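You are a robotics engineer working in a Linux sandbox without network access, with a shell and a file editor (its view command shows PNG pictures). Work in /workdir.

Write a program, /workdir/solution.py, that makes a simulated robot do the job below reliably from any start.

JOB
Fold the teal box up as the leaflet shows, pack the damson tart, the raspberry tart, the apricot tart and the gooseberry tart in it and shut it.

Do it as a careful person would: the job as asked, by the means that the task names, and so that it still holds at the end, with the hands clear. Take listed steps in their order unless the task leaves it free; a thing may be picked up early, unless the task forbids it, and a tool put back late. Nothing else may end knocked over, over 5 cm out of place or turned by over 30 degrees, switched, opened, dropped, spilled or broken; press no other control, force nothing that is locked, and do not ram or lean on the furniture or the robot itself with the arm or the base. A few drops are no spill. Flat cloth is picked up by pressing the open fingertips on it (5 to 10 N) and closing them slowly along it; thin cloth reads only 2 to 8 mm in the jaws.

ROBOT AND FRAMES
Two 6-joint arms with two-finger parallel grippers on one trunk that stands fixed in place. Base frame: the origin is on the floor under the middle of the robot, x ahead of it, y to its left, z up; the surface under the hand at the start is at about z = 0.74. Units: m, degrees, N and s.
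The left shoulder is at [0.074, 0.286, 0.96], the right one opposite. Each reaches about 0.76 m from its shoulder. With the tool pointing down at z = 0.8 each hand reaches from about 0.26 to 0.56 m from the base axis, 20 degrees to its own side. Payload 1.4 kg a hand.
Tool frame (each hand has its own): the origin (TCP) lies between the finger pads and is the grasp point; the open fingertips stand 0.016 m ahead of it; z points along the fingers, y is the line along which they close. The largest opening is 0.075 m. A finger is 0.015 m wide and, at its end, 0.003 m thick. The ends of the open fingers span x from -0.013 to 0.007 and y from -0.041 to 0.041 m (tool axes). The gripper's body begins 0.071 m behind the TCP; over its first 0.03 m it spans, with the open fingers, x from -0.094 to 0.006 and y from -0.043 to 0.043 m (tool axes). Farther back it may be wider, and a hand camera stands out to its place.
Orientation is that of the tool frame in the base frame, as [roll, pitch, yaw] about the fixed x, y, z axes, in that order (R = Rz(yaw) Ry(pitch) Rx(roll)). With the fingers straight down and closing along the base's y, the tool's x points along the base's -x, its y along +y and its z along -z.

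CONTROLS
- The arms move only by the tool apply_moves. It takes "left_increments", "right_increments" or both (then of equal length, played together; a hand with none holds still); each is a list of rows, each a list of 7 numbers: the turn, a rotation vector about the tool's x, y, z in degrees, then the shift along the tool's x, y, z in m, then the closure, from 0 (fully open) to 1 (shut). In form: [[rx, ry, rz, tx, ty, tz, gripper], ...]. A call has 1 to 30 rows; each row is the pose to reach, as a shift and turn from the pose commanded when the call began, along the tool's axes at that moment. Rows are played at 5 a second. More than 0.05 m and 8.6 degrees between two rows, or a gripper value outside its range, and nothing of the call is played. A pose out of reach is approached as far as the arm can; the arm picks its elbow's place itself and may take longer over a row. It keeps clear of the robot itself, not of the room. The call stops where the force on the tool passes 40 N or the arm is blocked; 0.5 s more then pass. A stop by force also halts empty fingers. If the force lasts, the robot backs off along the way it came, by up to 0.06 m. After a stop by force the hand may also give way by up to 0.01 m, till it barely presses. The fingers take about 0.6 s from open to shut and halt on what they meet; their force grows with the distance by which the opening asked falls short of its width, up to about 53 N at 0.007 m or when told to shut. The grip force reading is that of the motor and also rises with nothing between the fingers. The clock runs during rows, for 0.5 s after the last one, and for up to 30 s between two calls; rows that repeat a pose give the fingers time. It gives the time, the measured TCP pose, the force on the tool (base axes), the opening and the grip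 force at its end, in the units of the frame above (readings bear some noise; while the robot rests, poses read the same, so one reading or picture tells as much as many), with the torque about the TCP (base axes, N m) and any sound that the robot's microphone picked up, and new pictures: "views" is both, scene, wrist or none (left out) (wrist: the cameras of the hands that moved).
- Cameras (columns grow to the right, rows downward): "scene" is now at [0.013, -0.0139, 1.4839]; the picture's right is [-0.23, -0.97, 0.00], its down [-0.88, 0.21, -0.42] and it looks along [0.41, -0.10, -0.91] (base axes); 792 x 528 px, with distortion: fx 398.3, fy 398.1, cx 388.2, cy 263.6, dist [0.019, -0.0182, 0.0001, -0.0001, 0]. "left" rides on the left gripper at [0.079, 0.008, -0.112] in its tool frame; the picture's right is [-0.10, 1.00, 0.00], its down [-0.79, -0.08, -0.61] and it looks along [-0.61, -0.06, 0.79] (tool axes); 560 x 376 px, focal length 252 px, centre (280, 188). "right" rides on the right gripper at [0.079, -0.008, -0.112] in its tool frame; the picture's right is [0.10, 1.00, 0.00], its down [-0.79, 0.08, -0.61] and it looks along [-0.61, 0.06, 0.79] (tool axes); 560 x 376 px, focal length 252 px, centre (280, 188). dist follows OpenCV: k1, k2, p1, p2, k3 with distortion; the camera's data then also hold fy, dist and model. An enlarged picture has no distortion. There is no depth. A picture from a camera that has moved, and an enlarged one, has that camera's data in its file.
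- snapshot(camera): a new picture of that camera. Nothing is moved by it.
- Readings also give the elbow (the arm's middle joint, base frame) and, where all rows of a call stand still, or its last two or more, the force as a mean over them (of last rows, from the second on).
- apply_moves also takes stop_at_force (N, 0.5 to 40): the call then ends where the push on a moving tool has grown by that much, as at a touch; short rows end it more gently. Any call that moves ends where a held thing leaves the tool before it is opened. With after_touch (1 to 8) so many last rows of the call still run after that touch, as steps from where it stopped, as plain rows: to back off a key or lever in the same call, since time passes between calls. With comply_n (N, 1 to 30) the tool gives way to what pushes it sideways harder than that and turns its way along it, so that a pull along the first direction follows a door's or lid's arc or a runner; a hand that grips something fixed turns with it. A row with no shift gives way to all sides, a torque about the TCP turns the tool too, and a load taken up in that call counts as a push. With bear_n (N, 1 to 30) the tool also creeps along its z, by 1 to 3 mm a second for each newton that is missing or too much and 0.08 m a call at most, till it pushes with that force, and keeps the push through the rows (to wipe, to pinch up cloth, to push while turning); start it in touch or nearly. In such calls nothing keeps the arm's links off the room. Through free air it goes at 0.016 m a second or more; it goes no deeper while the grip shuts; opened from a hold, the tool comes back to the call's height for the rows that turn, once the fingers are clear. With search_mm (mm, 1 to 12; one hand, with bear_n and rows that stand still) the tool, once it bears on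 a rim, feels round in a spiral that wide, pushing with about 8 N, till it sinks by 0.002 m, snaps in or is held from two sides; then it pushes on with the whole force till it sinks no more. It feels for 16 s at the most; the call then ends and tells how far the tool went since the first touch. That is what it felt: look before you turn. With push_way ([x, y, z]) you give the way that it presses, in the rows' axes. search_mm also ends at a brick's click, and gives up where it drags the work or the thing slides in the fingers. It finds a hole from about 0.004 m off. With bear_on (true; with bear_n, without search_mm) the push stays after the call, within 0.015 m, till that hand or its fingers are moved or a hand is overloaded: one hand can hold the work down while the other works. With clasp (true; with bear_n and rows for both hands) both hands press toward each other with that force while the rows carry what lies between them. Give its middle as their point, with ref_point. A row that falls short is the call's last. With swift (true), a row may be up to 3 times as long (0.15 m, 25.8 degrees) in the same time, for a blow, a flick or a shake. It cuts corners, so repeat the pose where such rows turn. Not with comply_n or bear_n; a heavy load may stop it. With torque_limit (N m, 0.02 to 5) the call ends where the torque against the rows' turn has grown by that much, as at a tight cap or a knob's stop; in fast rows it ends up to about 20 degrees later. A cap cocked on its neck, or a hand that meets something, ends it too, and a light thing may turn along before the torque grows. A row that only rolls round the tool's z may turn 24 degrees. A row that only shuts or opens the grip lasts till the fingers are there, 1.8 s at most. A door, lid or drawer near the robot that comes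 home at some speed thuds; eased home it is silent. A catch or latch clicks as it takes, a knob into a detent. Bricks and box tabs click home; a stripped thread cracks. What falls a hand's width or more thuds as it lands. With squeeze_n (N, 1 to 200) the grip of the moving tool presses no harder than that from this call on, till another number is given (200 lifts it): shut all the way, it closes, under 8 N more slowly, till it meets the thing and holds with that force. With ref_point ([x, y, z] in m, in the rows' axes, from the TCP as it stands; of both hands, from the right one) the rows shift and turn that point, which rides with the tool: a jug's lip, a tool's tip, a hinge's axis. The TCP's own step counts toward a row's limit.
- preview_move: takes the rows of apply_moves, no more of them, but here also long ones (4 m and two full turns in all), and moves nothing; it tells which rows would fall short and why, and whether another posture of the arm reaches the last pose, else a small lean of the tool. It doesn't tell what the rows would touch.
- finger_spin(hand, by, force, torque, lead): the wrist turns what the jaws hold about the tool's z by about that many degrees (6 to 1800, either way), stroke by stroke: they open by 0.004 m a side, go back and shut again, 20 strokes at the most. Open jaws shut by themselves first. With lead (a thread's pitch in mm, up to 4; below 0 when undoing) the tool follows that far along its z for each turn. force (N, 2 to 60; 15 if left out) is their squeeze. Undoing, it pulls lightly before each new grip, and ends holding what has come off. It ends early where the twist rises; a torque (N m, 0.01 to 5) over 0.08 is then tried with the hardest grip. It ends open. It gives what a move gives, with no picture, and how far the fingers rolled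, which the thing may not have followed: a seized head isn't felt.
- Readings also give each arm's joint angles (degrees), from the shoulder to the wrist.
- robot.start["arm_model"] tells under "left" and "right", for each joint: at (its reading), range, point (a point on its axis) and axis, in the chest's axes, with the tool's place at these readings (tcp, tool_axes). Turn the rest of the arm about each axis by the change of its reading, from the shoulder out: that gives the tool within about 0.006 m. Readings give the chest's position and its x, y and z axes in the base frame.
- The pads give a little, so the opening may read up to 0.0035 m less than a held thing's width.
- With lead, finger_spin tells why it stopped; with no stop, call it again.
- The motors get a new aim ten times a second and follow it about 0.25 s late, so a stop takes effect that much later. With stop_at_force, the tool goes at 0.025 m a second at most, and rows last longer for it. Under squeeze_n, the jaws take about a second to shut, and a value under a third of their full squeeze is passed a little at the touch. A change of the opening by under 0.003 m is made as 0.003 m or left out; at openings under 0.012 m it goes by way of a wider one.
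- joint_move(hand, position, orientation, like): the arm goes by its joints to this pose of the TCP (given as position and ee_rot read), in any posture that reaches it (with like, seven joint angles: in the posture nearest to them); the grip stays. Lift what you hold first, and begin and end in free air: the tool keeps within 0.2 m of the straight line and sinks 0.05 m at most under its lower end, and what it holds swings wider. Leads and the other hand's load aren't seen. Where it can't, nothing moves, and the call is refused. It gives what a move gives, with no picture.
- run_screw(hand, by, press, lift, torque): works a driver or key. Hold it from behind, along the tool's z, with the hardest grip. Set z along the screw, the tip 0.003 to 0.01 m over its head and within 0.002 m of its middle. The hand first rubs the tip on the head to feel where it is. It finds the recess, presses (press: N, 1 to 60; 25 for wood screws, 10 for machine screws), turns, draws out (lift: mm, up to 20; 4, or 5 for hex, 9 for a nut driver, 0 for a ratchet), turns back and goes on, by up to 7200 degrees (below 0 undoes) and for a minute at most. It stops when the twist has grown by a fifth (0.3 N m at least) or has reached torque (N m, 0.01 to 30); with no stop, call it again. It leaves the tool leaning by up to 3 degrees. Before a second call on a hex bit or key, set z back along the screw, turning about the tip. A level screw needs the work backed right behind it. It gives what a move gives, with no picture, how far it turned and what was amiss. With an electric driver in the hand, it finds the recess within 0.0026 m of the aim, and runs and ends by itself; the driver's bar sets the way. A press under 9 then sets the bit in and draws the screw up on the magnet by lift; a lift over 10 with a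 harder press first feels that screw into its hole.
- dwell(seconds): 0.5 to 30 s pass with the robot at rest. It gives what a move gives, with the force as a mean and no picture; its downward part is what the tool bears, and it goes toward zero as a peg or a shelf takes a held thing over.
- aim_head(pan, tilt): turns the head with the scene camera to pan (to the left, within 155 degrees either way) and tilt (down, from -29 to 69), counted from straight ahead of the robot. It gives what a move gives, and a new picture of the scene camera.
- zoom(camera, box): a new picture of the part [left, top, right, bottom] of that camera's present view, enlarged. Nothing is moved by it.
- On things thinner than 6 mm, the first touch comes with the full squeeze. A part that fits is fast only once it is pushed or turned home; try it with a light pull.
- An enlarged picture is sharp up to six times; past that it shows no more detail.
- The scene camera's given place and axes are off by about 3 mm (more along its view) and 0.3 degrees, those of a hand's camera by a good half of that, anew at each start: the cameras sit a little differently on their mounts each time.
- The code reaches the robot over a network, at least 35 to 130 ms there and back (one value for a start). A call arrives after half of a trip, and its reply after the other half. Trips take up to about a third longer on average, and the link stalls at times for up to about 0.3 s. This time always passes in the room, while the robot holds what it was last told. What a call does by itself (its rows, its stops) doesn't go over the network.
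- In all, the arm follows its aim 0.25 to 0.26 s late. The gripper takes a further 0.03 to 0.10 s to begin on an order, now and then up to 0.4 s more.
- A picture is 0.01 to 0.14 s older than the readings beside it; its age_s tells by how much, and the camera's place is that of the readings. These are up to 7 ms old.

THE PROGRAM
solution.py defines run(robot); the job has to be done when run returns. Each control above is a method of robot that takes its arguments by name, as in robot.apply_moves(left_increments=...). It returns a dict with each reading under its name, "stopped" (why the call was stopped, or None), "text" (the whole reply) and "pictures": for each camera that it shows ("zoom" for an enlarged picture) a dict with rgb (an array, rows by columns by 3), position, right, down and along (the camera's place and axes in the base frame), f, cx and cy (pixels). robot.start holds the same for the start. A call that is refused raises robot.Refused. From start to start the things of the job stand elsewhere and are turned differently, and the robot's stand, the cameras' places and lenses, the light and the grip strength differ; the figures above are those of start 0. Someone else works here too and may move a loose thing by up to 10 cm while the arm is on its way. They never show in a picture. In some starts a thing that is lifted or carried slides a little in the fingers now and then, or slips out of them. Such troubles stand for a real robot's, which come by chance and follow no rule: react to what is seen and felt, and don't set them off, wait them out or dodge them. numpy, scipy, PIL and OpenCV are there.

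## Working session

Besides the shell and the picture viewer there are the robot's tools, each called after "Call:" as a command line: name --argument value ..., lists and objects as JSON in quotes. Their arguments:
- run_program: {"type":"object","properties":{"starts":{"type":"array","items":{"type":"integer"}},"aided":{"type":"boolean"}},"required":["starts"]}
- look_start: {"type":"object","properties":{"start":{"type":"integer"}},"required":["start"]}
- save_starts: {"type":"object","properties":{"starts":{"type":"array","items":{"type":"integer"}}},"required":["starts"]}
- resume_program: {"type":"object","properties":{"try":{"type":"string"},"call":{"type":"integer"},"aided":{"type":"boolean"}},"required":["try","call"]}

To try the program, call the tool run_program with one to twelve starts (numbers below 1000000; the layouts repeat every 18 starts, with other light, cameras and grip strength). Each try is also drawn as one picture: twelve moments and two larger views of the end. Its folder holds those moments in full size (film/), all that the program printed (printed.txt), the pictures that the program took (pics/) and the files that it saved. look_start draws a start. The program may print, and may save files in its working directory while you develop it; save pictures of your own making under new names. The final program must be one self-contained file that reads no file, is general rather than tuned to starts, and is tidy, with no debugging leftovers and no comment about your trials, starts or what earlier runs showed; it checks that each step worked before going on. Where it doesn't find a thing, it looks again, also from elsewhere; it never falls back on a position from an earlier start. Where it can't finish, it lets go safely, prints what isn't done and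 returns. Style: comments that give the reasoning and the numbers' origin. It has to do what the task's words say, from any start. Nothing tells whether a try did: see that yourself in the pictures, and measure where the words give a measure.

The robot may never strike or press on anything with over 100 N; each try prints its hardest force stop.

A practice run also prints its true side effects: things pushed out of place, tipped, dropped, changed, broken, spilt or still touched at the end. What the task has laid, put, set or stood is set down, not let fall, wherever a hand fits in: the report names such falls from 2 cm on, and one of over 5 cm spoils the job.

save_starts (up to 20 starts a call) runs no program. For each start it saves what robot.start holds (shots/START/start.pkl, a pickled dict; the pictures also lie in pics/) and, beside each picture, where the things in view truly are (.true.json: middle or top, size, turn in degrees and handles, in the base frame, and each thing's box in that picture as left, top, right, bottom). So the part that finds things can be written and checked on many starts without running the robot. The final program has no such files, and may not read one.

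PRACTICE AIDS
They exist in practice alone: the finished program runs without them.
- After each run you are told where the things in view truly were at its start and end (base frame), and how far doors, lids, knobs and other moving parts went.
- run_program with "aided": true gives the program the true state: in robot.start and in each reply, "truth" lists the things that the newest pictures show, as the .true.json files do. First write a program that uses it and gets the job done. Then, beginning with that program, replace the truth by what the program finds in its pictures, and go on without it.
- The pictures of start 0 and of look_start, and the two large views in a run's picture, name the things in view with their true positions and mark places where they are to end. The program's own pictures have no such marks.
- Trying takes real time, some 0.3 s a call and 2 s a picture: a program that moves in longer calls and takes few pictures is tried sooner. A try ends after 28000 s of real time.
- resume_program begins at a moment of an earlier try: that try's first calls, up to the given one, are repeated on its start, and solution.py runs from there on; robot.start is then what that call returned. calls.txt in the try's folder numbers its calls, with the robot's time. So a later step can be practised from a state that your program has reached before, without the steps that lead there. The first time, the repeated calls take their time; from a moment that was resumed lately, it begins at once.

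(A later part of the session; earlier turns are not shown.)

```bash
cd /workdir && cat steps.py main.py
```

```text
# ---------------------------------------------------------------- the job

# Where the box best lies for each part of the job, as (x, y, yaw): from charts of the arms' reach.
WALLS, BACK, NEAR_WING, PACKING = (360, 240, 10), (345, 200, 12), (420, 220, 30), (420, 140, 15)
DETOURS = sorted(itertools.product(range(-90, 91, 10), range(-80, 201, 20), range(-40, 41, 5)),
                 key=lambda detour: np.linalg.norm(vec(*detour) / (15, 30, 8)))
PARKED = vec(-72, 10, 80, 75, 90, 0)  # out to the side, where the head sees past the arm
GAZES = ((10, 60), (30, 56), (-15, 56))
SIGN_HEIGHT = 290.0
LOCKED = {"sideL": 89.0, "sideR": 89.0, "fearL": 90.0, "fearR": 90.0, "front": 90.0, "top": 86.0, "inner": 93.0}
LID_GUESSES = [{"back": back, "lid": lid, "flap": 70 if back + lid < 168 else 90}
               for back in (50, *range(26, 91, 8)) for lid in (50, *range(-2, 95, 3))]


def along(outline, spacing):
    return np.vstack([np.linspace(a, b, int(np.linalg.norm(b - a) / spacing) + 2) for a, b in zip(outline, np.roll(outline, -1, 0))])


def depth_in(outline, place):
    return cv2.pointPolygonTest(np.float32(outline[:, :2]), tuple(map(float, place[:2])), True)


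def onward(arm, ways):
    """A path from that point on at which the hand is."""
    return ways[np.argmin([np.linalg.norm(difference(way.tool, arm.tool)) for way in ways]):]


def merit(plans):
    return min(plan.merit for plan in plans) if plans else -np.inf


class Job:
    def __init__(self, robot):
        self.rig, self.troubles = Rig(robot), (Failed, robot.Refused)
        self.left, self.right, self.head = self.rig.left, self.rig.right, Head(self.rig)
        self.box, self.angles, self.guesses = None, dict.fromkeys(PANELS, 0.0), []
        self.table, self.boards, self.signs, self.tarts = None, [], [], {}
        self.map, self.things, self.pressed = None, np.zeros((0, 3)), False

    # ------------------------------------------------------------ looking

    def look(self):
        """Find the box, its panels' angles and what stands round it anew, with the arms out of the way."""
        self.park(self.left)
        self.park(self.right)
        for attempt, gaze in enumerate(GAZES[:1] + GAZES):
            self.head.aim(gaze)
            wide = self.head.view()
            self.map = TableMap(wide)
            # The box is sought in the shape that it should have, and in that of the first guess at another.
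            shapes = [{**self.angles, **guess} for guess in [{}] + self.guesses[:1]]
            if all(found := [self.map.find_box(shape, None if attempt else self.box) for shape in shapes]):
                view = self.head.view(np.vstack([self.map.teal_patch(), found[0](card_points(self.angles))]))
                score, box, angles = max((sight_box(view, box, self.angles, self.guesses) for box in (self.box, *found) if box),
                                         key=lambda seen: seen[0])
                if score > (0.55 if attempt else 0.75):  # a right fit finds nine tenths of the borders, a wrong one a third
                    self.box, self.angles, self.guesses = box, {**angles, **(LOCKED if angles["front"] > 80 else {})}, []
                    self.table, boards, self.signs = self.map.survey(box, angles, self.table)
                    # A shadow beside the board would add to it, so its outline is kept while all of that is still dark.
                    self.boards = [next((old for old in self.boards if min(depth_in(new, point) for point in old) > -9), new)
                                   for new in boards]
                    self.tarts = {name: place for name in FILLINGS if (place := self.find_tart(wide, name)) is not None}
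                    return self.take_stock()
            self.guesses = self.guesses or [{name: a} for name in PANELS if self.angles[name] > 5 for a in range(0, 121, 4)]
        raise Failed("the box is not to be seen")

    def find_tart(self, view, name, near=None):
        """A tart's place, in the box, on the board or on the table; None if the picture doesn't show it."""
        place = vec(430, 0, TABLE + BOARD) if near is None else near
        for reach, cell in ((480, 2.0) if near is None else (30, 1.0), (12, 0.7)):
            place, score = find_tart(view, name, place, reach, cell, self.table)
            inside = np.abs(self.box.local(place)[:2]).max() < SIDE_CREASE
            # One whose middle is off the board by less than its radius leans on the board's edge.
            over = max((depth_in(board, place) for board in self.boards), default=-np.inf)
            place[2] = TABLE + (CARD if inside else np.interp(over, (-26, -16, 4), (0, BOARD / 2, BOARD)))
        return place if score > 0.38 else None

    def hand_picture(self, arm):
        self.rig.wait(0.5)  # the picture is older than the readings
        return self.rig.zoom(arm.name, (0, 0), self.rig.robot.start["pictures"][arm.name]["rgb"].shape[1::-1])

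    def hand_view(self, arm):
        picture = self.hand_picture(arm)
        return View(picture, arm.tool * arm.mount)

    def seek(self, name):
        """Look from several sides, with the hands' cameras, for a tart that the head doesn't see."""
        for arm in (self.right, self.left):
            for tool in self.viewpoints(arm, 5):
                if name not in self.tarts:
                    self.go(arm, Way(tool, FULL_OPENING))
                    if (place := self.find_tart(self.hand_view(arm), name)) is not None:
                        self.tarts[name] = place
            self.park(arm)
        if name not in self.tarts:
            raise Failed("the %s tart is not to be seen" % name)

    def box_moved(self):
        return TableMap(self.head.view(self.box(card_points(self.angles)), 60)).astray(self.box, self.angles, self.map) > 500

    def take_stock(self):
        """Points on all that stands round the box. A sign is taken for a wall on its foot, though it leans back."""
        things = [TART_SKIN + place for name, place in self.tarts.items() if not self.is_packed(name)]
        things += [along(board, 8) + BOARD * EZ for board in self.boards]
        things += [along(sign, 20) + height * EZ for sign in self.signs for height in np.arange(0, SIGN_HEIGHT, 20)]
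        things = np.vstack(things + [np.zeros((0, 3))])
        self.things = things[things[:, 0] < 760]

    def is_packed(self, name):
        """Whether a tart stands in one quarter of the box, clear of where the wings and the flap will come down."""
        return name in self.tarts and np.abs(self.box.local(self.tarts[name]) - SPOTS).max(1).min() < 12

    def expect(self, **angles):
        """Note the angle at which a panel should come to rest. The next look searches all others as well."""
        self.angles.update(angles)
        self.guesses = [{name: a} for name in angles for a in range(0, 125, 2)]

    def viewpoints(self, arm, count):
        """Poses from which a hand sees the blank, chosen to tell the most about the arm's errors."""
        random, points, found = np.random.default_rng(0), self.obstacles(), []
        for _ in range(4000):
            # The camera sees best 22 degrees off the tool's axis, just past the fingertips.
            target, distance = self.box((0, random.uniform(-90, 150), 0)), random.uniform(230, 400)
            R = turn((*random.normal(0, 28, 2), 0)) @ turn(random.uniform(-120, 120) * EZ) @ axes(-EZ, -EX)
            tool = placed(target, R, vec(79, 0, -112) + distance * vec(-0.37, 0, 0.93))
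            if (len(found) < 250 and R[2, 0] * 0.37 - R[2, 2] * 0.93 > 0.6 and tool(TIP)[2] > TABLE + 70
                    and arm.margin(Way(tool)) > 6 and self.rig.clearance(arm, tool, FULL_OPENING, points) > 50):
                q = arm.joints(Way(tool))
                # A turn of each joint, and a shift of the foot, move the tool so.
                slopes = np.c_[np.stack([difference(arm.pose(q + change), tool) for change in np.eye(6)], 1), np.eye(6, 3)]
                slopes /= VIEW_NOISE[:, None] * (distance / 250) ** 2
                found.append((q, slopes.T @ slopes))
        certainty, chosen = np.diag(ERROR_SPREAD[:9] ** -2.0), []
        while found and len(chosen) < count:
            q, gain = found.pop(int(np.argmax([np.linalg.slogdet(certainty + gain)[1] for _, gain in found])))
            certainty = certainty + gain
            chosen.append(q)
        tour = [arm.q]
        while chosen:
            tour.append(chosen.pop(int(np.argmin([np.abs(q - tour[-1]).max() for q in chosen]))))
        return [arm.pose(q) for q in tour[1:]]

    def calibrate(self, arm):
        """Learn where a hand truly is, from its own camera's views of the flat blank."""
        box, shots = self.box, []
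        for tool in self.viewpoints(arm, 12):
            self.go(arm, Way(tool, FULL_OPENING))
            picture = self.hand_picture(arm)
            shots.append((arm.q, picture))
        self.look()
        if len(shots) < 8 or np.abs(difference(self.box, box)).max() > 2:
            raise Failed("the blank was moved meanwhile")
        arm.calibrated = fit_arm(arm, shots, box) >= 0.7 * len(shots)
        if not arm.calibrated:
            arm.correct(USUAL_ERROR)
        arm.take(self.rig.reply)
        arm.settle()
        self.rig.sync(arm)

    # ------------------------------------------------------------ getting about

    def obstacles(self):
        return np.vstack([self.things, self.box(card_points(self.angles))]) if self.box else self.things

    def go(self, arm, way):
        arm.parked = False
        self.rig.travel(arm, way.tool, way.opening, self.obstacles())

    def park(self, arm):
        if not arm.parked:
            self.go(arm, Way(arm.pose(PARKED), arm.way.opening))
            self.rig.sync(arm)
            arm.parked = True

    def approach(self, plan):
        """Go to where a path begins, and see that nobody has moved the box meanwhile. Gives the arm and the other legs."""
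        self.go(plan.arm, plan.legs[0][0])
        if self.box_moved():
            raise Failed("the box has been moved")
        return plan.arm, *plan.legs[1:]

    def reach(self, arm, ways, **options):
        """A leg on which the hand should meet nothing hard."""
        if self.rig.move(arm, ways, **options):
            raise Failed("the %s hand met something" % arm.name)

    def withdraw(self):
        """Ease off, let go and draw each hand back along its fingers."""
        for arm in (self.right, self.left):
            if arm.tool(TIP)[2] < TABLE + 200 and not arm.parked:
                tool, opening = arm.tool, min(arm.opening + 16, FULL_OPENING)
                self.rig.move(arm, [Way(tool)])
                self.rig.jaws(arm, opening)
                self.rig.move(arm, [way for back in (20, 45) if arm.margin(way := backed_off(Way(tool, opening), back)) > -1], step=12)

    def until(self, what, done, act, *details, tries=6):
        """Act until a new look shows the thing done."""
        for _ in range(tries):
            if done():
                return
            try:
                act(*details)
            except self.troubles as trouble:
                print("%s: %s" % (what, trouble))
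                self.withdraw()
            self.look()
        if not done():
            raise Failed(what)

    # ------------------------------------------------------------ placing the box

    def choose(self, box, lots, least):
        """The best plan from a lot of paths, for the box at a place, or from each of two lots for two hands at once."""
        def plans(lot, *other):
            return lot.plans(self.rig, box, self.things, least, *other)

        alone, best = list(itertools.islice(plans(lots[-1]), 1)), []
        if len(lots) == 1 or not alone:
            return alone
        for first in plans(lots[0]):
            if merit([first] + alone) <= merit(best):
                break
            if second := next(plans(lots[1], first.arm.bulk_at(first.legs[-1][-1].tool)), None):
                best = max(best, [first, second], key=merit)
        return best

    def footing(self, box):
        """How well the table bears the base, and the lid once its turn has come, where the head sees them."""
        borne = [(x, y, 0) for x in (-75, 75) for y in (-75, FLAP_CREASE if self.angles["bearL"] > 60 else 75)]
        return box(borne)[:, 0].min() - max(self.table[0][0], STAND - 5)

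    def free_room(self):
        """A function that tells how far the box at a place, with its lid laid down, is from all else."""
        card = card_points({**self.angles, "back": 0, "lid": 0})
        things = cKDTree(np.vstack([self.things[:, :2], (9000, 0)]))
        return lambda box: things.query(box(card)[:, :2], distance_upper_bound=50)[0].min()

    def place_for(self, station, lots):
        """The best of the free places near a station from which the paths can be followed, and its merit."""
        room, found = self.free_room(), []
        for detour in DETOURS:
            x, y, yaw = vec(*station) + detour
            box = level(x, y, TABLE, yaw)
            if self.footing(box) > 5 and room(box) > 15 and (plans := self.choose(box, lots, 3)):
                found.append((merit(plans) - np.linalg.norm(vec(*detour) / (30, 60, 16)), merit(plans), box))
            if len(found) == 5:
                break
        return max(found, key=lambda entry: entry[0], default=(0, -np.inf, None))[:0:-1]

    def arrange(self, station, *lots, content=5.0):
        """Plans for some lots of paths. The box stays where it is, unless it would lie much better near the station."""
        for shifts in range(4):
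            here = self.footing(self.box) > -15 and self.choose(self.box, lots, 1)
            if merit(here) >= content - 3 * shifts:
                return here
            goal, there = self.place_for(station, lots)
            if merit(here) >= there - 2 - 2 * shifts or here and np.abs(difference(goal, self.box) * (1, 1, 1, 3, 3, 3)).max() < 7:
                break
            self.shift(goal)
            self.look()
        if here := self.choose(self.box, lots, 0):
            return here
        raise Failed("there is no place where the hands can get at the box")

    def shift(self, goal):
        """Slide the box toward a place, round what is in the way, as far as one grip reaches.

        Where no wall can be gripped it is dragged under a fingertip, which can't turn it.
        """
        room, means = self.free_room(), [(dragging, self.drag, Frame(goal.p, self.box.R))] * (self.angles["front"] < 80)
        if max(self.angles["sideL"], self.angles["sideR"]) > 12:
            means.insert(0, (carrying, self.handle, goal))
        for count, (paths, slide, end) in itertools.product((10, 7, 5, 3), means):
            middle = self.box.toward(end, 0.5)
            routes = [[a.toward(b, t) for a, b in ((self.box, via), (via, end)) for t in np.linspace(0.2, 1, 5)]
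                      for via in (middle, Frame(self.box.p, end.R), Frame(end.p, self.box.R), middle + 50 * EY, middle + -40 * EX)]
            route = max(routes, key=lambda route: min(*map(room, route), 12))[:count]
            if min(map(room, route)) > min(room(self.box), 6) - 2 and (paths is carrying or np.linalg.norm(route[-1].p - self.box.p) > 25):
                if plans := self.choose(self.box, [paths(self.angles, [Frame()] + [self.box.inverse() * pose for pose in route])], 1):
                    if self.angles["front"] < 80:
                        self.guesses = [{name: a} for name in ("sideL", "sideR") for a in range(0, 125, 2)]
                    slide(*plans)
                    self.box = route[-1]
                    return
        raise Failed("the box can't be brought to a better place")

    def drag(self, plan):
        arm, slide, away = self.approach(plan)
        self.reach(arm, slide[:1], step=8, squeeze_n=15)
        self.rig.move(arm, slide[1:], step=12)
        self.rig.move(arm, away)

    def handle(self, plan, seconds=0, squeeze=30):
        """Grip the card, go out along a path, stay there while the crease takes a set, come back and let go."""
        arm, around, out, back, away = self.approach(plan)
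        self.reach(arm, around, step=10, squeeze_n=squeeze)
        self.rig.jaws(arm, 0, rows=1)
        self.rig.move(arm, out[:1], step=4, holding=True)  # the jaws are slow to follow a panel that turns in them
        if self.rig.move(arm, out[1:], step=18, holding=True):
            back = onward(arm, back)
        elif seconds:
            self.rig.wait(seconds)
        self.rig.move(arm, back, holding=True)
        self.rig.jaws(arm, away[0].opening, rows=2)
        self.rig.move(arm, away)

    # ------------------------------------------------------------ folding

    def pinch(self, name):
        # The flat blank can be dragged but not turned, and only roughly, so it stays wherever the hand can get at it.
        flat = max(self.angles["sideL"], self.angles["sideR"]) < 12
        station = (400, max(self.box.p[1], 180), self.box.yaw) if flat else WALLS
        plan, = self.arrange(station, pinching(name, self.angles), content=2 if flat else 5)
        rig, (arm, press, touch, stroke, release, away) = self.rig, self.approach(plan)
        self.expect(**{name: 16.0})
        self.reach(arm, press, step=5, squeeze_n=17)
        rig.move(arm, touch * 2, step=8)
        rig.jaws(arm, 0, rows=1)
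        rig.move(arm, [Way(way.tool, 0, way.force, way.at) for way in stroke + stroke[-1:]])
        arm.way.opening = stroke[-1].opening
        rig.move(arm, release * 2, step=10)
        rig.move(arm, away, step=15)

    def bend(self, name, station, steadied=False):
        """Bend a panel; the right hand may steady the box meanwhile, where the table alone would let it turn."""
        lots = [pressing(self.angles, 6, "right"), bending(name, self.angles, 0)] if steadied else [bending(name, self.angles)]
        plans = self.arrange(station, *lots, content=5 if self.angles["sideL"] > 35 else -3)
        if steadied:
            self.press(plans[0])
        try:
            self.handle(plans[-1], 7)
        finally:
            self.expect(**{name: 82.0})
        if steadied:
            self.ease_off(plans[0])

    def press(self, plan):
        arm, down = self.approach(plan)
        self.rig.move(arm, down + down[-1:], step=6, squeeze_n=15)
        if arm.tool(TIP)[2] < TABLE + WALL - 5:
            raise Failed("the fingers slid off the wall")

    def ease_off(self, plan):
        self.rig.move(plan.arm, plan.legs[1][1::-1] + plan.legs[0], step=8)

    def raise_side(self, name):
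        if self.angles[name] < 13:
            self.pinch(name)
        else:
            self.bend(name, WALLS)

    def roll_front(self):
        holder, roller = self.arrange(WALLS, holding(self.angles), rolling(self.angles))
        rig, (left, around, tipped, upright) = self.rig, self.approach(holder)
        self.reach(left, around, step=10, squeeze_n=30)
        rig.jaws(left, 0, rows=1)
        rig.move(left, upright + tipped, step=8)
        right, (hover, under, roll, seat, away) = roller.arm, roller.legs
        self.go(right, hover[0])
        self.reach(right, under, step=10, squeeze_n=30)
        before = {name: self.angles[name] for name in LOCKED}
        # Unless the tabs hold it, the wall springs back to 70 degrees or less.
        self.guesses = [{**before, "front": front, "top": top, "inner": inner} for front in range(70, -1, -5)
                        for top, inner in ((60, 38), (55, 55), (50, 42), (45, 25), (20, 10), (0, 0))] + [LOCKED]
        self.angles.update(LOCKED)
        rig.move(left, upright, step=8)
        for way in roll:
            rig.move(right, [way], step=10)
        rig.jaws(right, 0)
        rig.move(right, seat, step=10, squeeze_n=10)  # the pads slide on the front wall, and take the inner one along
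        rig.jaws(right, 16)
        rig.move(right, away)
        rig.move(left, [Way(upright[0].tool, 0)])
        rig.jaws(left, 30)
        rig.move(left, [Way(upright[0].tool + 45 * EZ)])

    def lock_front(self):
        """Roll the front wall over the ears; once it stays there, press its tabs home. If they don't click, they missed the slots."""
        self.pressed = self.angles["front"] > 80 and not self.pressed
        if not self.pressed:
            return self.roll_front()
        plan, = self.arrange(WALLS, pressing(self.angles, 28, "left"), content=0)
        self.press(plan)
        self.ease_off(plan)

    def raise_back(self):
        plan, = self.arrange(BACK, tipping(self.angles))
        try:
            self.handle(plan, 7, squeeze=40)
        finally:
            self.expect(back=32.0)

    # ------------------------------------------------------------ packing and shutting

    def pack(self):
        """Carry the first tart that isn't in its place yet."""
        rig, waiting = self.rig, [name for name in FILLINGS if not self.is_packed(name)]
        if waiting[0] not in self.tarts:
            self.seek(waiting[0])
        places = [self.tarts[name] for name in waiting if name in self.tarts]
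        packed = [self.box.local(place) for name, place in self.tarts.items() if name not in waiting]
        plan, = self.arrange(PACKING, Packing(places, packed, self.angles), content=-2)
        arm, (hover, down, carry, put, away) = plan.arm, plan.legs
        self.go(arm, hover[0])
        place = self.find_tart(self.hand_view(arm), waiting[0], places[0])
        if place is None or np.linalg.norm(place - places[0]) > 12:
            raise Failed("the %s tart has been moved" % waiting[0])
        pick = Way(down[0].tool + (place - places[0]))
        # Pastry keeps a dent from 7 N on. The jaws come near first, since they close slowly under so small a force.
        self.reach(arm, [pick] * 2, step=10, squeeze_n=3)
        rig.jaws(arm, TART_WIDTH + 8, rows=1)
        rig.jaws(arm, 0, rows=1)
        if not TART_WIDTH - 12 < arm.opening < TART_WIDTH + 2:
            raise Failed("the %s tart isn't between the fingers" % waiting[0])
        if rig.move(arm, carry, holding=True) or self.box_moved():
            rig.move(arm, onward(arm, carry[::-1]), holding=True)
            put, away = [pick], hover
        rig.move(arm, put * 2, step=8, holding=True)
        rig.jaws(arm, away[0].opening)
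        rig.move(arm, away, step=12)

    def shut(self):
        """Bring the lid down, and hold it there while its creases take a set."""
        if self.angles["back"] + self.angles["lid"] > 168:  # the flap is in already
            closer, = self.arrange(PACKING, pressing(self.angles, 6, "left", 0), content=0)
            self.press(closer)
            away = closer.legs[1][0], closer.legs[0][0]
        else:
            tucker, closer = self.arrange(PACKING, tucking(self.angles), closing(self.angles), content=2)
            self.tuck(tucker, closer)
            away = closer.legs[-1]
        self.angles, self.guesses = {**self.angles, "back": 89.0, "lid": 90.0, "flap": 88.0}, LID_GUESSES
        self.rig.wait(12)
        self.rig.move(closer.arm, away[:1], step=3)
        self.rig.move(closer.arm, away[1:])

    def tuck(self, tucker, closer):
        rig, (right, down, out, inward, off) = self.rig, self.approach(tucker)
        self.reach(right, down + down[-1:], step=8, squeeze_n=8)
        left, (hover, over, lower, home, _) = closer.arm, closer.legs
        self.go(left, hover[0])
        self.guesses = LID_GUESSES

        def check():
            """The finger comes to rest within 2 mm of its aim, unless card stands on card, which mustn't be forced."""
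            if left.tool(TIP)[2] > left.way.tool(TIP)[2] + 4.5:
                rig.move(right, [backed_off(right.way, 40)])
                rig.move(left, over[:-4:-1], step=12)
                raise Failed("the lid caught on a wall")

        rig.move(left, over, step=12)
        rig.move(right, out, step=15)
        rig.move(left, lower[:1] * 2, step=8)
        check()
        rig.move(right, inward[:1], step=8)
        rig.together(lower + lower[-1:], inward + inward[-1:])
        check()
        rig.move(right, off, step=10)
        rig.move(left, home, step=4)

    # ------------------------------------------------------------ the leaflet's steps

    def steps(self):
        """Each as (what is to be done, whether it is, how, details)."""
        def stands(name, least):
            return lambda: self.angles[name] > least

        steps = [("learning the %s arm" % arm.name, lambda arm=arm: arm.calibrated, self.calibrate, arm) for arm in (self.left, self.right)]
        steps += [("raising the sides", stands(name, 72), self.raise_side, name) for name in ("sideL", "sideR")]
        steps += [("turning the front ears in", stands(name, 74), self.bend, name, WALLS) for name in ("fearL", "fearR")]
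        steps += [("rolling the front wall over", lambda: self.pressed and self.rig.clicks and self.angles["front"] > 80, self.lock_front)]
        steps += [("turning the back ears in", stands(name, 76), self.bend, name, WALLS, True) for name in ("bearR", "bearL")]
        steps += [("loosening the wings", stands(name, 12), self.pinch, name) for name in ("wingL", "wingR")]
        steps += [("raising the back wall", stands("back", 24), self.raise_back)]
        steps += [("folding the wings and the flap", stands(name, least), self.bend, name, station)
                  for name, least, station in (("wingR", 81, BACK), ("wingL", 81, NEAR_WING), ("flap", 60, PACKING))]
        steps += [("packing the %s tart" % name, lambda count=count: all(map(self.is_packed, list(FILLINGS)[:count])), self.pack)
                  for count, name in enumerate(FILLINGS, 1)]
        return steps + [("shutting the lid", lambda: self.angles["back"] + self.angles["lid"] > 177.5 and not any(map(self.is_packed, FILLINGS)),
                         self.shut)]

    def begin(self):
        self.look()
        self.box = self.head.level(self.box)
        self.look()


def run(robot):
    job = Job(robot)
    steps = job.steps()
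    try:
        job.begin()
        while steps:
            job.until(*steps[0])
            steps.pop(0)
    except job.troubles as trouble:
        print("Gave up (%s). Not done: %s." % (trouble, ", ".join(dict.fromkeys(step[0] for step in steps))))
        with contextlib.suppress(*job.troubles):
            job.withdraw()
```

```bash
cd /workdir && cat sight.py
```

```text
# ---------------------------------------------------------------- pictures

def given_frame(picture):
    R = Rotation.from_matrix(np.stack([picture["right"], picture["down"], picture["along"]], 1)).as_matrix()
    return Frame(np.asarray(picture["position"]) * 1000, R)


class View:
    """An enlarged picture, which has no distortion, and the true place of its camera."""

    def __init__(self, picture, frame):
        self.frame, self.f, self.centre = frame, picture["f"], vec(picture["cx"], picture["cy"]) - 0.5
        self.rgb = cv2.GaussianBlur(picture["rgb"].astype(np.float32), (0, 0), 0.7)
        red, green, blue = self.rgb.transpose(2, 0, 1)
        # The card's faces have 2 to 2.5 times as much green as red, and about as much blue as green.
        # Its cut edges and the wood are more red than green, and the robot is grey.
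        self.greener = green - red
        self.teal = np.clip(((green - red) / (green + red + 8) - 0.08) / 0.16, 0, 1)
        self.teal[(blue > 1.25 * green) | (blue < 0.6 * green)] = 0

    def project(self, points):
        local = self.frame.local(points)
        return local[..., :2] / np.maximum(local[..., 2:], 1) * self.f + self.centre

    def at(self, image, points):
        """An image's values where a grid of points is seen; nan outside the picture."""
        pixels = self.project(points).astype(np.float32)
        return cv2.remap(image, pixels, None, cv2.INTER_LINEAR, borderValue=(np.nan,) * 4)

    def steps(self, image, points, normals, reach, fits):
        """How far along each normal, within reach, the image falls most steeply, and whether it does at all.

        fits(inner, outer) tells where the points to both sides of a step look as they should.
        """
        pixel = self.frame.local(points)[:, 2:] / self.f
        count = int(np.clip(np.median(reach / pixel), 1.5, 60) * 2)
        shifts = np.arange(-count - 5, count + 6) / 2 * pixel
        grid = points[:, None] + shifts[..., None] * normals[:, None]
        profile = np.nan_to_num(self.at(image, grid))
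        fall = (profile[:, :-2] - profile[:, 2:])[:, 3:-3]
        before, peak, after = fall[:, :-2], fall[:, 1:-1], fall[:, 2:]
        good = fits(grid[:, :-10], grid[:, 10:]) & (peak >= before) & (peak >= after) & (peak > 2)
        rows, best = np.arange(len(points)), np.where(good, -np.abs(shifts[:, 5:-5]), -1e6).argmax(1)
        before, peak, after = before[rows, best], peak[rows, best], after[rows, best]
        fine = np.clip((before - after) / (before - 2 * peak + after - 1e-6) / 4, -0.25, 0.25)
        return shifts[rows, best + 5] + fine * pixel[:, 0], good[rows, best], pixel[:, 0]


def across_sight(eye, points, tangents):
    normals = np.cross(points - eye, tangents)
    return normals / np.linalg.norm(normals, axis=1, keepdims=True)


def robust_step(slopes, offsets, noise, spread, drift):
    """The change that best explains the offsets, with no heed of outliers, and how sure of it one can be.

    The unknowns were expected within spread of a value from which they have come by drift already.
    """
    change = np.zeros(len(spread))
    for _ in range(6):
        weights = 1 / (noise ** 2 + (offsets - slopes @ change) ** 2)
        certainty = slopes.T @ (slopes * weights[:, None]) + np.diag(spread ** -2.0)
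        change = np.linalg.solve(certainty, slopes.T @ (weights * offsets) - drift / spread ** 2)
    return change, certainty


# ---------------------------------------------------------------- the box in a picture

def make_chart():
    """The flat blank at four cells to the mm, each with its panel's number."""
    chart = np.zeros((2200, 1120), np.uint8)
    for number, panel in enumerate(PANELS.values(), 1):
        cv2.fillPoly(chart, [np.int32((np.array(panel[3]) + (140, 200)) * 4)], number)
    return chart


def make_rims():
    """For each panel, points on the outlines of both its faces, and the outline's direction there."""
    rims = {}
    for name, (_, _, _, outline) in PANELS.items():
        corners, rows = np.array(outline, float), []
        for a, b in zip(corners, np.roll(corners, -1, 0)):
            count = int(np.linalg.norm(b - a) / 5)
            rows += [(*a + (b - a) * (i + 1) / (count + 1), z, *unit(b - a), 0)
                     for i in range(count) for z in (CARD / 2, -CARD / 2)]
        rims[name] = np.hsplit(np.array(rows), 2)
    return rims


CHART, RIMS = make_chart(), make_rims()


def shows_teal(eye, frames, points):
    """Whether the first thing in each line of sight is a face of the card, not a cut edge or the room."""
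    nearest, teal = np.full(len(points), np.inf), np.zeros(len(points), bool)
    for number, frame in enumerate(frames.values(), 1):
        origin = frame.local(eye)
        rays = frame.local(points) - origin
        depths = (np.sign(origin[2]) * vec(1, 0, -1)[:, None] * CARD / 2 - origin[2]) / (rays[:, 2] + 1e-9)
        columns, rows = (np.clip((origin[i] + depths * rays[:, i] + (140, 200)[i]) * 4, 0, CHART.shape[1 - i] - 1)
                         for i in (0, 1))
        cells = CHART[rows.astype(int), columns.astype(int)]
        met = cells == number
        depth = np.where(met, depths, np.inf).min(0)
        first = depth < nearest
        nearest[first], teal[first] = depth[first], cells[0, first] > 0
    return teal


def teal_borders(eye, box, angles, names=PANELS):
    """Where teal should end in a picture: points, normals away from the teal, and the panels that they are on."""
    frames = {name: box * frame for name, frame in panel_frames(angles).items()}
    points = np.vstack([frames[name](RIMS[name][0]) for name in names])
    normals = across_sight(eye, points, np.vstack([RIMS[name][1] @ frames[name].R.T for name in names]))
    owners = np.concatenate([[name] * len(RIMS[name][0]) for name in names])
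    probes = points + vec(-1.6, -0.5, 0.5, 1.6)[:, None, None] * normals
    teal = shows_teal(eye, frames, probes.reshape(-1, 3)).reshape(4, -1)
    border = (teal[0] == teal[1]) & (teal[1] != teal[2]) & (teal[2] == teal[3])
    return points[border], (normals * np.where(teal[0], 1, -1)[:, None])[border], owners[border]


def border_score(view, box, angles):
    """Of the borders that the box should show: the length of those that are there, and of those that are not."""
    points, normals, _ = teal_borders(view.frame.p, box, angles)
    teal = view.at(view.teal, points[:, None] + vec(-1.5, 1.5)[:, None] * normals[:, None])
    there = np.maximum(teal[:, 0] - teal[:, 1], 0)
    # Points that crowd in the picture share the length.
    marks = np.c_[view.project(points) * view.frame.local(box.p)[2] / view.f, 5 * normals]
    lengths = 16 / cKDTree(marks).query_ball_point(marks, 8, return_length=True)
    return np.nansum([lengths * there, lengths * (1 - there)], 1)


def fit_box(view, box, angles, reaches, spread, loose=(), names=PANELS):
    """Bring the borders of some panels onto those in the picture, looking ever less far for them.

    The box may shift and turn by spread (six values), and the loose panels may turn. Gives the
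    box, the angles and the certainty of the six values.
    """
    angles, spread = dict(angles), np.append(spread, [3.0] * len(loose))
    drift, certainty = np.zeros(len(spread)), np.diag(spread ** -2.0)
    for reach in reaches:
        points, normals, owners = teal_borders(view.frame.p, box, angles, names)
        seen = np.isfinite(view.at(view.teal, points[:, None])[:, 0])
        if seen.sum() < 20:
            break
        offsets, found, pixel = view.steps(
            view.greener, points[seen], normals[seen], reach,
            lambda inner, outer: (view.at(view.teal, inner) > 0.7) & (view.at(view.teal, outer) < 0.5))
        offsets += 0.4 * pixel  # the blur lets the brighter ground eat into the teal
        points, normals, owners = (values[seen][found] for values in (points, normals, owners))
        slopes, frames = [normals, np.radians(np.cross(points - box.p, normals))], panel_frames(angles)
        for name in loose:
            crease = box * frames[name] * crease_frame(name)
            moved = np.isin(owners, family(name))
            slopes.append(np.radians(np.cross(points - crease.p, normals) @ crease.R[:, 1:2]) * moved[:, None])
        change, certainty = robust_step(np.hstack(slopes), offsets[found], np.hypot(pixel[found] / 2, reach / 4), spread, drift)
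        box, drift = Frame(box.p + change[:3], turn(change[3:6]) @ box.R), drift + change
        angles.update({name: angles[name] + by for name, by in zip(loose, change[6:])})
    return box, angles, certainty[:6, :6]


def blobs(mask, least):
    """The outlines, as (column, row), of a mask's patches that have so many cells at least."""
    outlines = cv2.findContours(np.uint8(mask), cv2.RETR_EXTERNAL, cv2.CHAIN_APPROX_NONE)[0]
    return [outline[:, 0] for outline in outlines if cv2.contourArea(outline) >= least]


def grown(mask, cells):
    return cv2.dilate(np.uint8(mask), cv2.getStructuringElement(cv2.MORPH_ELLIPSE, (2 * cells + 1,) * 2)) > 0


class TableMap:
    """A picture of the head's, laid out on the table in cells of 4 mm."""

    CELL, CORNER = 4.0, vec(60, -760)

    def __init__(self, view):
        self.eye = view.frame.p
        rows, columns = np.mgrid[:220, :440]
        self.points = np.dstack([rows * self.CELL + self.CORNER[0], columns * self.CELL + self.CORNER[1], 0 * rows + TABLE])
        self.teal = np.nan_to_num(view.at(view.teal, self.points))
        self.colour = np.log(np.nan_to_num(view.at(view.rgb, self.points)) + 4)

    def cells(self, points):
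        """The (column, row) at which the camera sees points."""
        flat = self.eye + (points - self.eye) * (self.eye[2] - TABLE) / (self.eye[2] - points[:, 2:])
        return ((flat[:, :2] - self.CORNER) / self.CELL)[:, ::-1]

    def cover(self, box, angles):
        cover = np.zeros(self.teal.shape, np.uint8)
        for name, frame in panel_frames(angles).items():
            corners = (box * frame)([(x, y, 0) for x, y in PANELS[name][3]])
            cv2.fillPoly(cover, [np.int32(self.cells(corners) * 16)], 1, shift=4)
        return cover

    def teal_patch(self):
        """The points of the largest patch of teal; the cut edges don't part it."""
        patches = blobs(grown(self.teal > 0.5, 2), 600)
        return self.points[cv2.fillPoly(np.zeros(self.teal.shape, np.uint8), sorted(patches, key=cv2.contourArea)[-1:], 1) > 0]

    def find_box(self, angles, near=None):
        """The place and turn at which the box would cover the most teal and the least else: near a place, or anywhere."""
        image, offset, found = np.pad(self.teal - 0.4, 60), card_points(angles).mean(0) * (1, 1, 0), []
        patch = self.teal_patch()
        if not len(patch):
            return None
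        middle = near(offset) if near else patch.mean(0)
        for yaw in near.yaw + np.arange(-42, 43, 3) if near else range(-180, 180, 4):
            box = level(*middle, yaw) * Frame(-offset)
            cover = self.cover(box, angles)
            left, top, width, height = cv2.boundingRect(cover)
            window = image[top + 25:top + height + 95, left + 25:left + width + 95]
            scores = cv2.matchTemplate(window, np.float32(cover[top:top + height, left:left + width]), cv2.TM_CCORR)
            _, score, _, (column, row) = cv2.minMaxLoc(scores)
            found.append((score, box + vec(row - 35, column - 35, 0) * self.CELL))
        return max(found, key=lambda entry: entry[0])[1]

    def astray(self, box, angles, before):
        """How much teal, in square mm, there is near the box where an earlier map had none. An arm hides teal, but adds none."""
        cover = self.cover(box, angles)
        return ((self.teal > 0.8) & grown(cover, 30) & ~grown(cover | (before.teal > 0.2), 1)).sum() * self.CELL ** 2

    def survey(self, box, angles, extent=None):
        """The table's nearest and farthest corner, unless known, and the outlines of the dark boards and white signs on it."""
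        cover, x = self.cover(box, angles) > 0, self.points[..., 0]
        red, green, blue = self.colour.transpose(2, 0, 1)
        beside = grown(cover, 12) & ~grown(cover, 4)
        # Light and colour cast are told by the wood beside the box. The wall beyond arm's reach is much like it.
        warmth, light = (red - blue) / np.median((red - blue)[beside]), green - np.median(green[beside])
        wood = (warmth > 0.5) & (warmth < 1.7) & (light > -0.55) & (x < 740)
        labels = cv2.connectedComponents(np.uint8(~grown(~(wood | grown(cover, 2)), 2)))[1]
        top = self.points[labels == np.bincount(labels[cover]).argmax()]
        near, far = extent or (np.percentile(top, 0.2, 0) - 8, np.percentile(top, 99.8, 0) + 8)
        free = (self.points[..., 1] > near[1] + 12) & (self.points[..., 1] < far[1] - 12) & ~grown(cover, 3)
        # The robot is grey, and with its arms parked it shows only at the table's near edge.
        dark = free & (x > near[0] + 12) & (light < -0.7) & (warmth > 1)
        white = free & (x > 400) & (x < 860) & (warmth < 0.42) & (light > -0.1)
        boards, signs = ([self.points[tuple(cv2.convexHull(outline)[:, 0].T[::-1])] for outline in blobs(mask, 600)]
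                         for mask in (dark, white))
        return [near, far], boards, signs


LEVEL_ONLY = vec(30, 30, 0.01, 0.001, 0.001, 10)


def sight_box(view, box, angles, guesses):
    """(score, box, angles) from a box that is roughly placed, and guesses at the angles of some panels."""
    unsure = {member for guess in guesses for name in guess for member in family(name)}
    # A bent crease goes on creeping for a while, and the panels push one another.
    loose = [name for name in PANELS if name in unsure or angles[name] > 5]
    box = fit_box(view, box, angles, (10, 6, 4, 2), LEVEL_ONLY, loose, [name for name in PANELS if name not in unsure])[0]
    if guesses:
        angles = {**angles, **max(guesses, key=lambda guess: border_score(view, box, {**angles, **guess}) @ (1, -1))}
    box, angles, _ = fit_box(view, box, angles, (3, 2, 1.5), LEVEL_ONLY, loose)
    found, missed = border_score(view, box, angles)
    return found / max(found + missed, 250), box, angles


# Each filling's colour as log(red / green), log(green / blue) and log(red), and the pastry's.
FILLINGS = {"damson": (0.85, 0.05, 3.95), "raspberry": (1.7, 0.2, 5.1), "apricot": (0.63, 1.25, 5.4),
            "gooseberry": (-0.05, 1.3, 4.85)}
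PASTRY = (0.25, 0.55, 5.25)


def find_tart(view, name, middle, reach, cell, table):
    """Where on the table a tart stands, within reach of a place at that height, and how well it fits, up to one.

    From above it is a ring of pastry round the filling, which lies 15 mm up and has a pastry star on it.
    """
    count, half = int((reach + 27) / cell), int(27 / cell)
    offsets = np.mgrid[-count:count + 1, -count:count + 1, :1].transpose(1, 2, 3, 0)[:, :, 0] * cell
    red, green, blue = np.log(np.nan_to_num(view.at(view.rgb, middle + 15 * EZ + offsets)) + 12).transpose(2, 0, 1)
    colours, radius = np.dstack([red - green, green - blue, red]), np.hypot(*np.mgrid[-half:half + 1, -half:half + 1]) * cell

    def share(colour, spread, where):
        like = np.exp(-(((colours - colour) / spread) ** 2).sum(2) / 2)
        return np.maximum(cv2.filter2D(np.float32(like), -1, np.float32(where / where.sum())), 0)

    scores = np.cbrt(share(FILLINGS[name], (0.33, 0.36, 0.5), (radius > 8) & (radius < 21))
                     * share(PASTRY, (0.2, 0.35, 0.5), (radius > 21) & (radius < 26))
                     * np.minimum(2 * share(PASTRY, (0.3, 0.4, 0.6), radius < 6), 1))
    scores *= ((middle + offsets > table[0] + 25) & (middle + offsets < table[1] - 25))[..., :2].all(2)
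    best = np.unravel_index(scores.argmax(), scores.shape)
    return middle + offsets[best], scores[best]


STAND = 197.0  # the robot's stand hides the table up to here from the head


class Head:
    """The scene camera. It stays as it is aimed, so that its one error can be taken out of all pictures."""

    def __init__(self, rig):
        self.rig, self.error, self.gaze, self.picture = rig, Frame(), None, None

    def aim(self, gaze):
        if gaze != self.gaze:
            self.rig.take(self.rig.robot.aim_head(pan=gaze[0], tilt=gaze[1]))
            self.gaze, self.picture = gaze, self.rig.reply["pictures"]["scene"]

    def view(self, points=None, margin=15):
        """A new picture of some points and so many mm round them, or of all there is."""
        size = vec(*self.picture["rgb"].shape[1::-1])
        low, span = vec(0, 0), size
        if points is not None:
            local = (given_frame(self.picture) * self.error).local(points)
            pixels = local[:, :2] / local[:, 2:] * self.picture["f"] + (self.picture["cx"], self.picture["cy"])
            border = 2 * margin * self.picture["f"] / local[:, 2].min()
            span = size * np.clip(((np.ptp(pixels, axis=0) + border) / size).max(), 1 / 6, 1)
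            low = np.clip((pixels.min(0) + pixels.max(0) - span) / 2, 0, size - span)
        picture = self.rig.zoom("scene", low, low + span)
        view = View(picture, given_frame(picture) * self.error)
        hidden = view.project([(x, y, TABLE) for x, y in ((0, -600), (STAND, -600), (STAND, 600), (0, 600))])
        cv2.fillPoly(view.teal, [np.int32(hidden)], np.nan)
        return view

    def level(self, box):
        """Take out the camera's error, from the flat blank: it lies level on the table. Gives its true place."""
        view = self.view(box(card_points({})))
        seen = fit_box(view, box, {}, (6, 3, 2, 2), vec(30, 30, 5, 0.4, 0.4, 10))[0]
        sight = seen.p - view.frame.p
        box = level(*(seen.p + sight * (TABLE - seen.p[2]) / sight[2]), seen.yaw)
        self.error = self.error * view.frame.inverse() * box * seen.inverse() * view.frame
        return box


# ---------------------------------------------------------------- the hands' cameras

def make_finger_edges():
    """Points on the edges that the open fingers show the camera, and directions with the finger to their left."""
    rows = []
    for a, b, count in (((6, 2.1, 12.5), (6, 6.63, -13.11), 14), ((6, 8.2, -16.8), (6, 21.99, -50), 16),
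                        ((-32.1, 0, -20), (-8.66, 0, 14), 16), ((6, 0.64, 16), (6, 0.8, 16), 3)):
        for side in (1, -1):
            start, end = ((vec(*corner) + EY * FULL_OPENING / 2) * (1, side, 1) for corner in (a, b))
            rows += [(*point, *unit(start - end) * side) for point in np.linspace(start, end, count)]
    return np.hsplit(np.array(rows), 2)


FINGER_EDGES = make_finger_edges()


def camera_mount(pictures, given):
    """A hand camera's place in the tool's frame, from where it sees the open fingers.

    They are dark and stay in place, so in the mean of some pictures they stand out against whatever was behind.
    """
    view = View({**pictures[0], "rgb": np.mean([picture["rgb"] for picture in pictures], 0)}, given)
    dark, (points, tangents), drift = -view.rgb.mean(2), FINGER_EDGES, np.zeros(3)
    for reach in (6, 4, 2, 1, 1):
        normals = across_sight(view.frame.p, points, tangents)
        offsets, found, pixel = view.steps(dark, points, normals, reach,
                                           lambda inner, outer: view.at(dark, inner) > view.at(dark, outer) + 20)
        change = robust_step(-normals[found], offsets[found], np.hypot(pixel[found] / 2, reach / 6), np.full(3, 3.0), drift)[0]
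        view.frame, drift = view.frame + change, drift + change
    return view.frame


def hand_shadow(view, mount, opening):
    """The pixels of a hand camera's picture that the hand itself may fill."""
    height, width = view.teal.shape
    rows, columns = np.mgrid[2:height:4, 2:width:4]
    rays = np.dstack([(np.dstack([columns, rows]) - view.centre) / view.f, np.ones(rows.shape)]).reshape(-1, 3)
    gap = np.min([hand_gap(mount(rays * depth), opening) for depth in range(60, 165, 4)], 0)
    return cv2.resize(np.float32(gap.reshape(rows.shape)), (width, height)) < 3.5


def sight_blank(view, box):
    """The flat blank in a hand camera's picture, though the camera may be turned by some degrees more than supposed."""
    points, normals, _ = teal_borders(view.frame.p, box, {})
    probes = (points[::3] + vec(-15, -5, 5, 15)[:, None, None] * normals[::3]) - view.frame.p
    turns = [view.frame.R @ turn(angles) @ view.frame.R.T for angles in np.mgrid[-9:10:1.5, -9:10:1.5, -6:7:3].reshape(3, -1).T]
    scores = [np.nansum((view.at(view.teal, probes @ R.T + view.frame.p) - 0.5) * vec(1, 1, -1, -1)[:, None]) for R in turns]
    R = turns[int(np.argmax(scores))]
    return fit_box(view, Frame(view.frame.p + R @ (box.p - view.frame.p), R @ box.R), {}, (12, 8, 5, 3, 2, 2), vec(30, 30, 15, 4, 4, 4))[::2]


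VIEW_NOISE = vec(0.5, 0.5, 0.4, 0.12, 0.12, 0.12)


def difference(a, b):
    """The shift and the turn that take pose b to pose a."""
    return np.append(a.p - b.p, rotvec(a.R @ b.R.T))


def fit_arm(arm, shots, box):
    """Set an arm's errors and its camera's mount from shots (angles read, picture) of the blank.

    Gives the number of shots that agree with them.
    """
    q, picture = shots[0]
    arm.mount = camera_mount([picture for _, picture in shots], forward(arm.side, q)[0].inverse() * given_frame(picture))
    views = [View(picture, None) for _, picture in shots]
    hidden = hand_shadow(views[0], arm.mount, FULL_OPENING)
    for _ in range(2):
        sightings = []
        for (q, _), view in zip(shots, views):
            view.frame, view.teal[hidden] = arm.true(q) * arm.mount, np.nan
            seen, certainty = sight_blank(view, box)
            # The joints' friction puts each pose off a little, which counts the more the farther the blank is.
            lever = np.eye(6)
            lever[:3, 3:] = np.radians(np.cross(np.eye(3), seen.p - arm.true(q).p)).T
            doubt = 4 * np.linalg.inv(certainty) + lever @ np.diag(VIEW_NOISE ** 2) @ lever.T
            sightings.append((q, arm.true(q).inverse() * seen, np.linalg.inv(np.linalg.cholesky(doubt))))

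        def misfits(error):
            arm.correct(error)
            return np.array([weight @ difference(arm.true(q) * seen, box) for q, seen, weight in sightings])

        for loss in ("soft_l1", "cauchy"):
            arm.correct(least_squares(lambda error: np.append(misfits(error), (error - USUAL_ERROR) / ERROR_SPREAD),
                                      arm.error, loss=loss, f_scale=2).x)
    return int((np.abs(misfits(arm.error)).max(1) < 4.5).sum())
```

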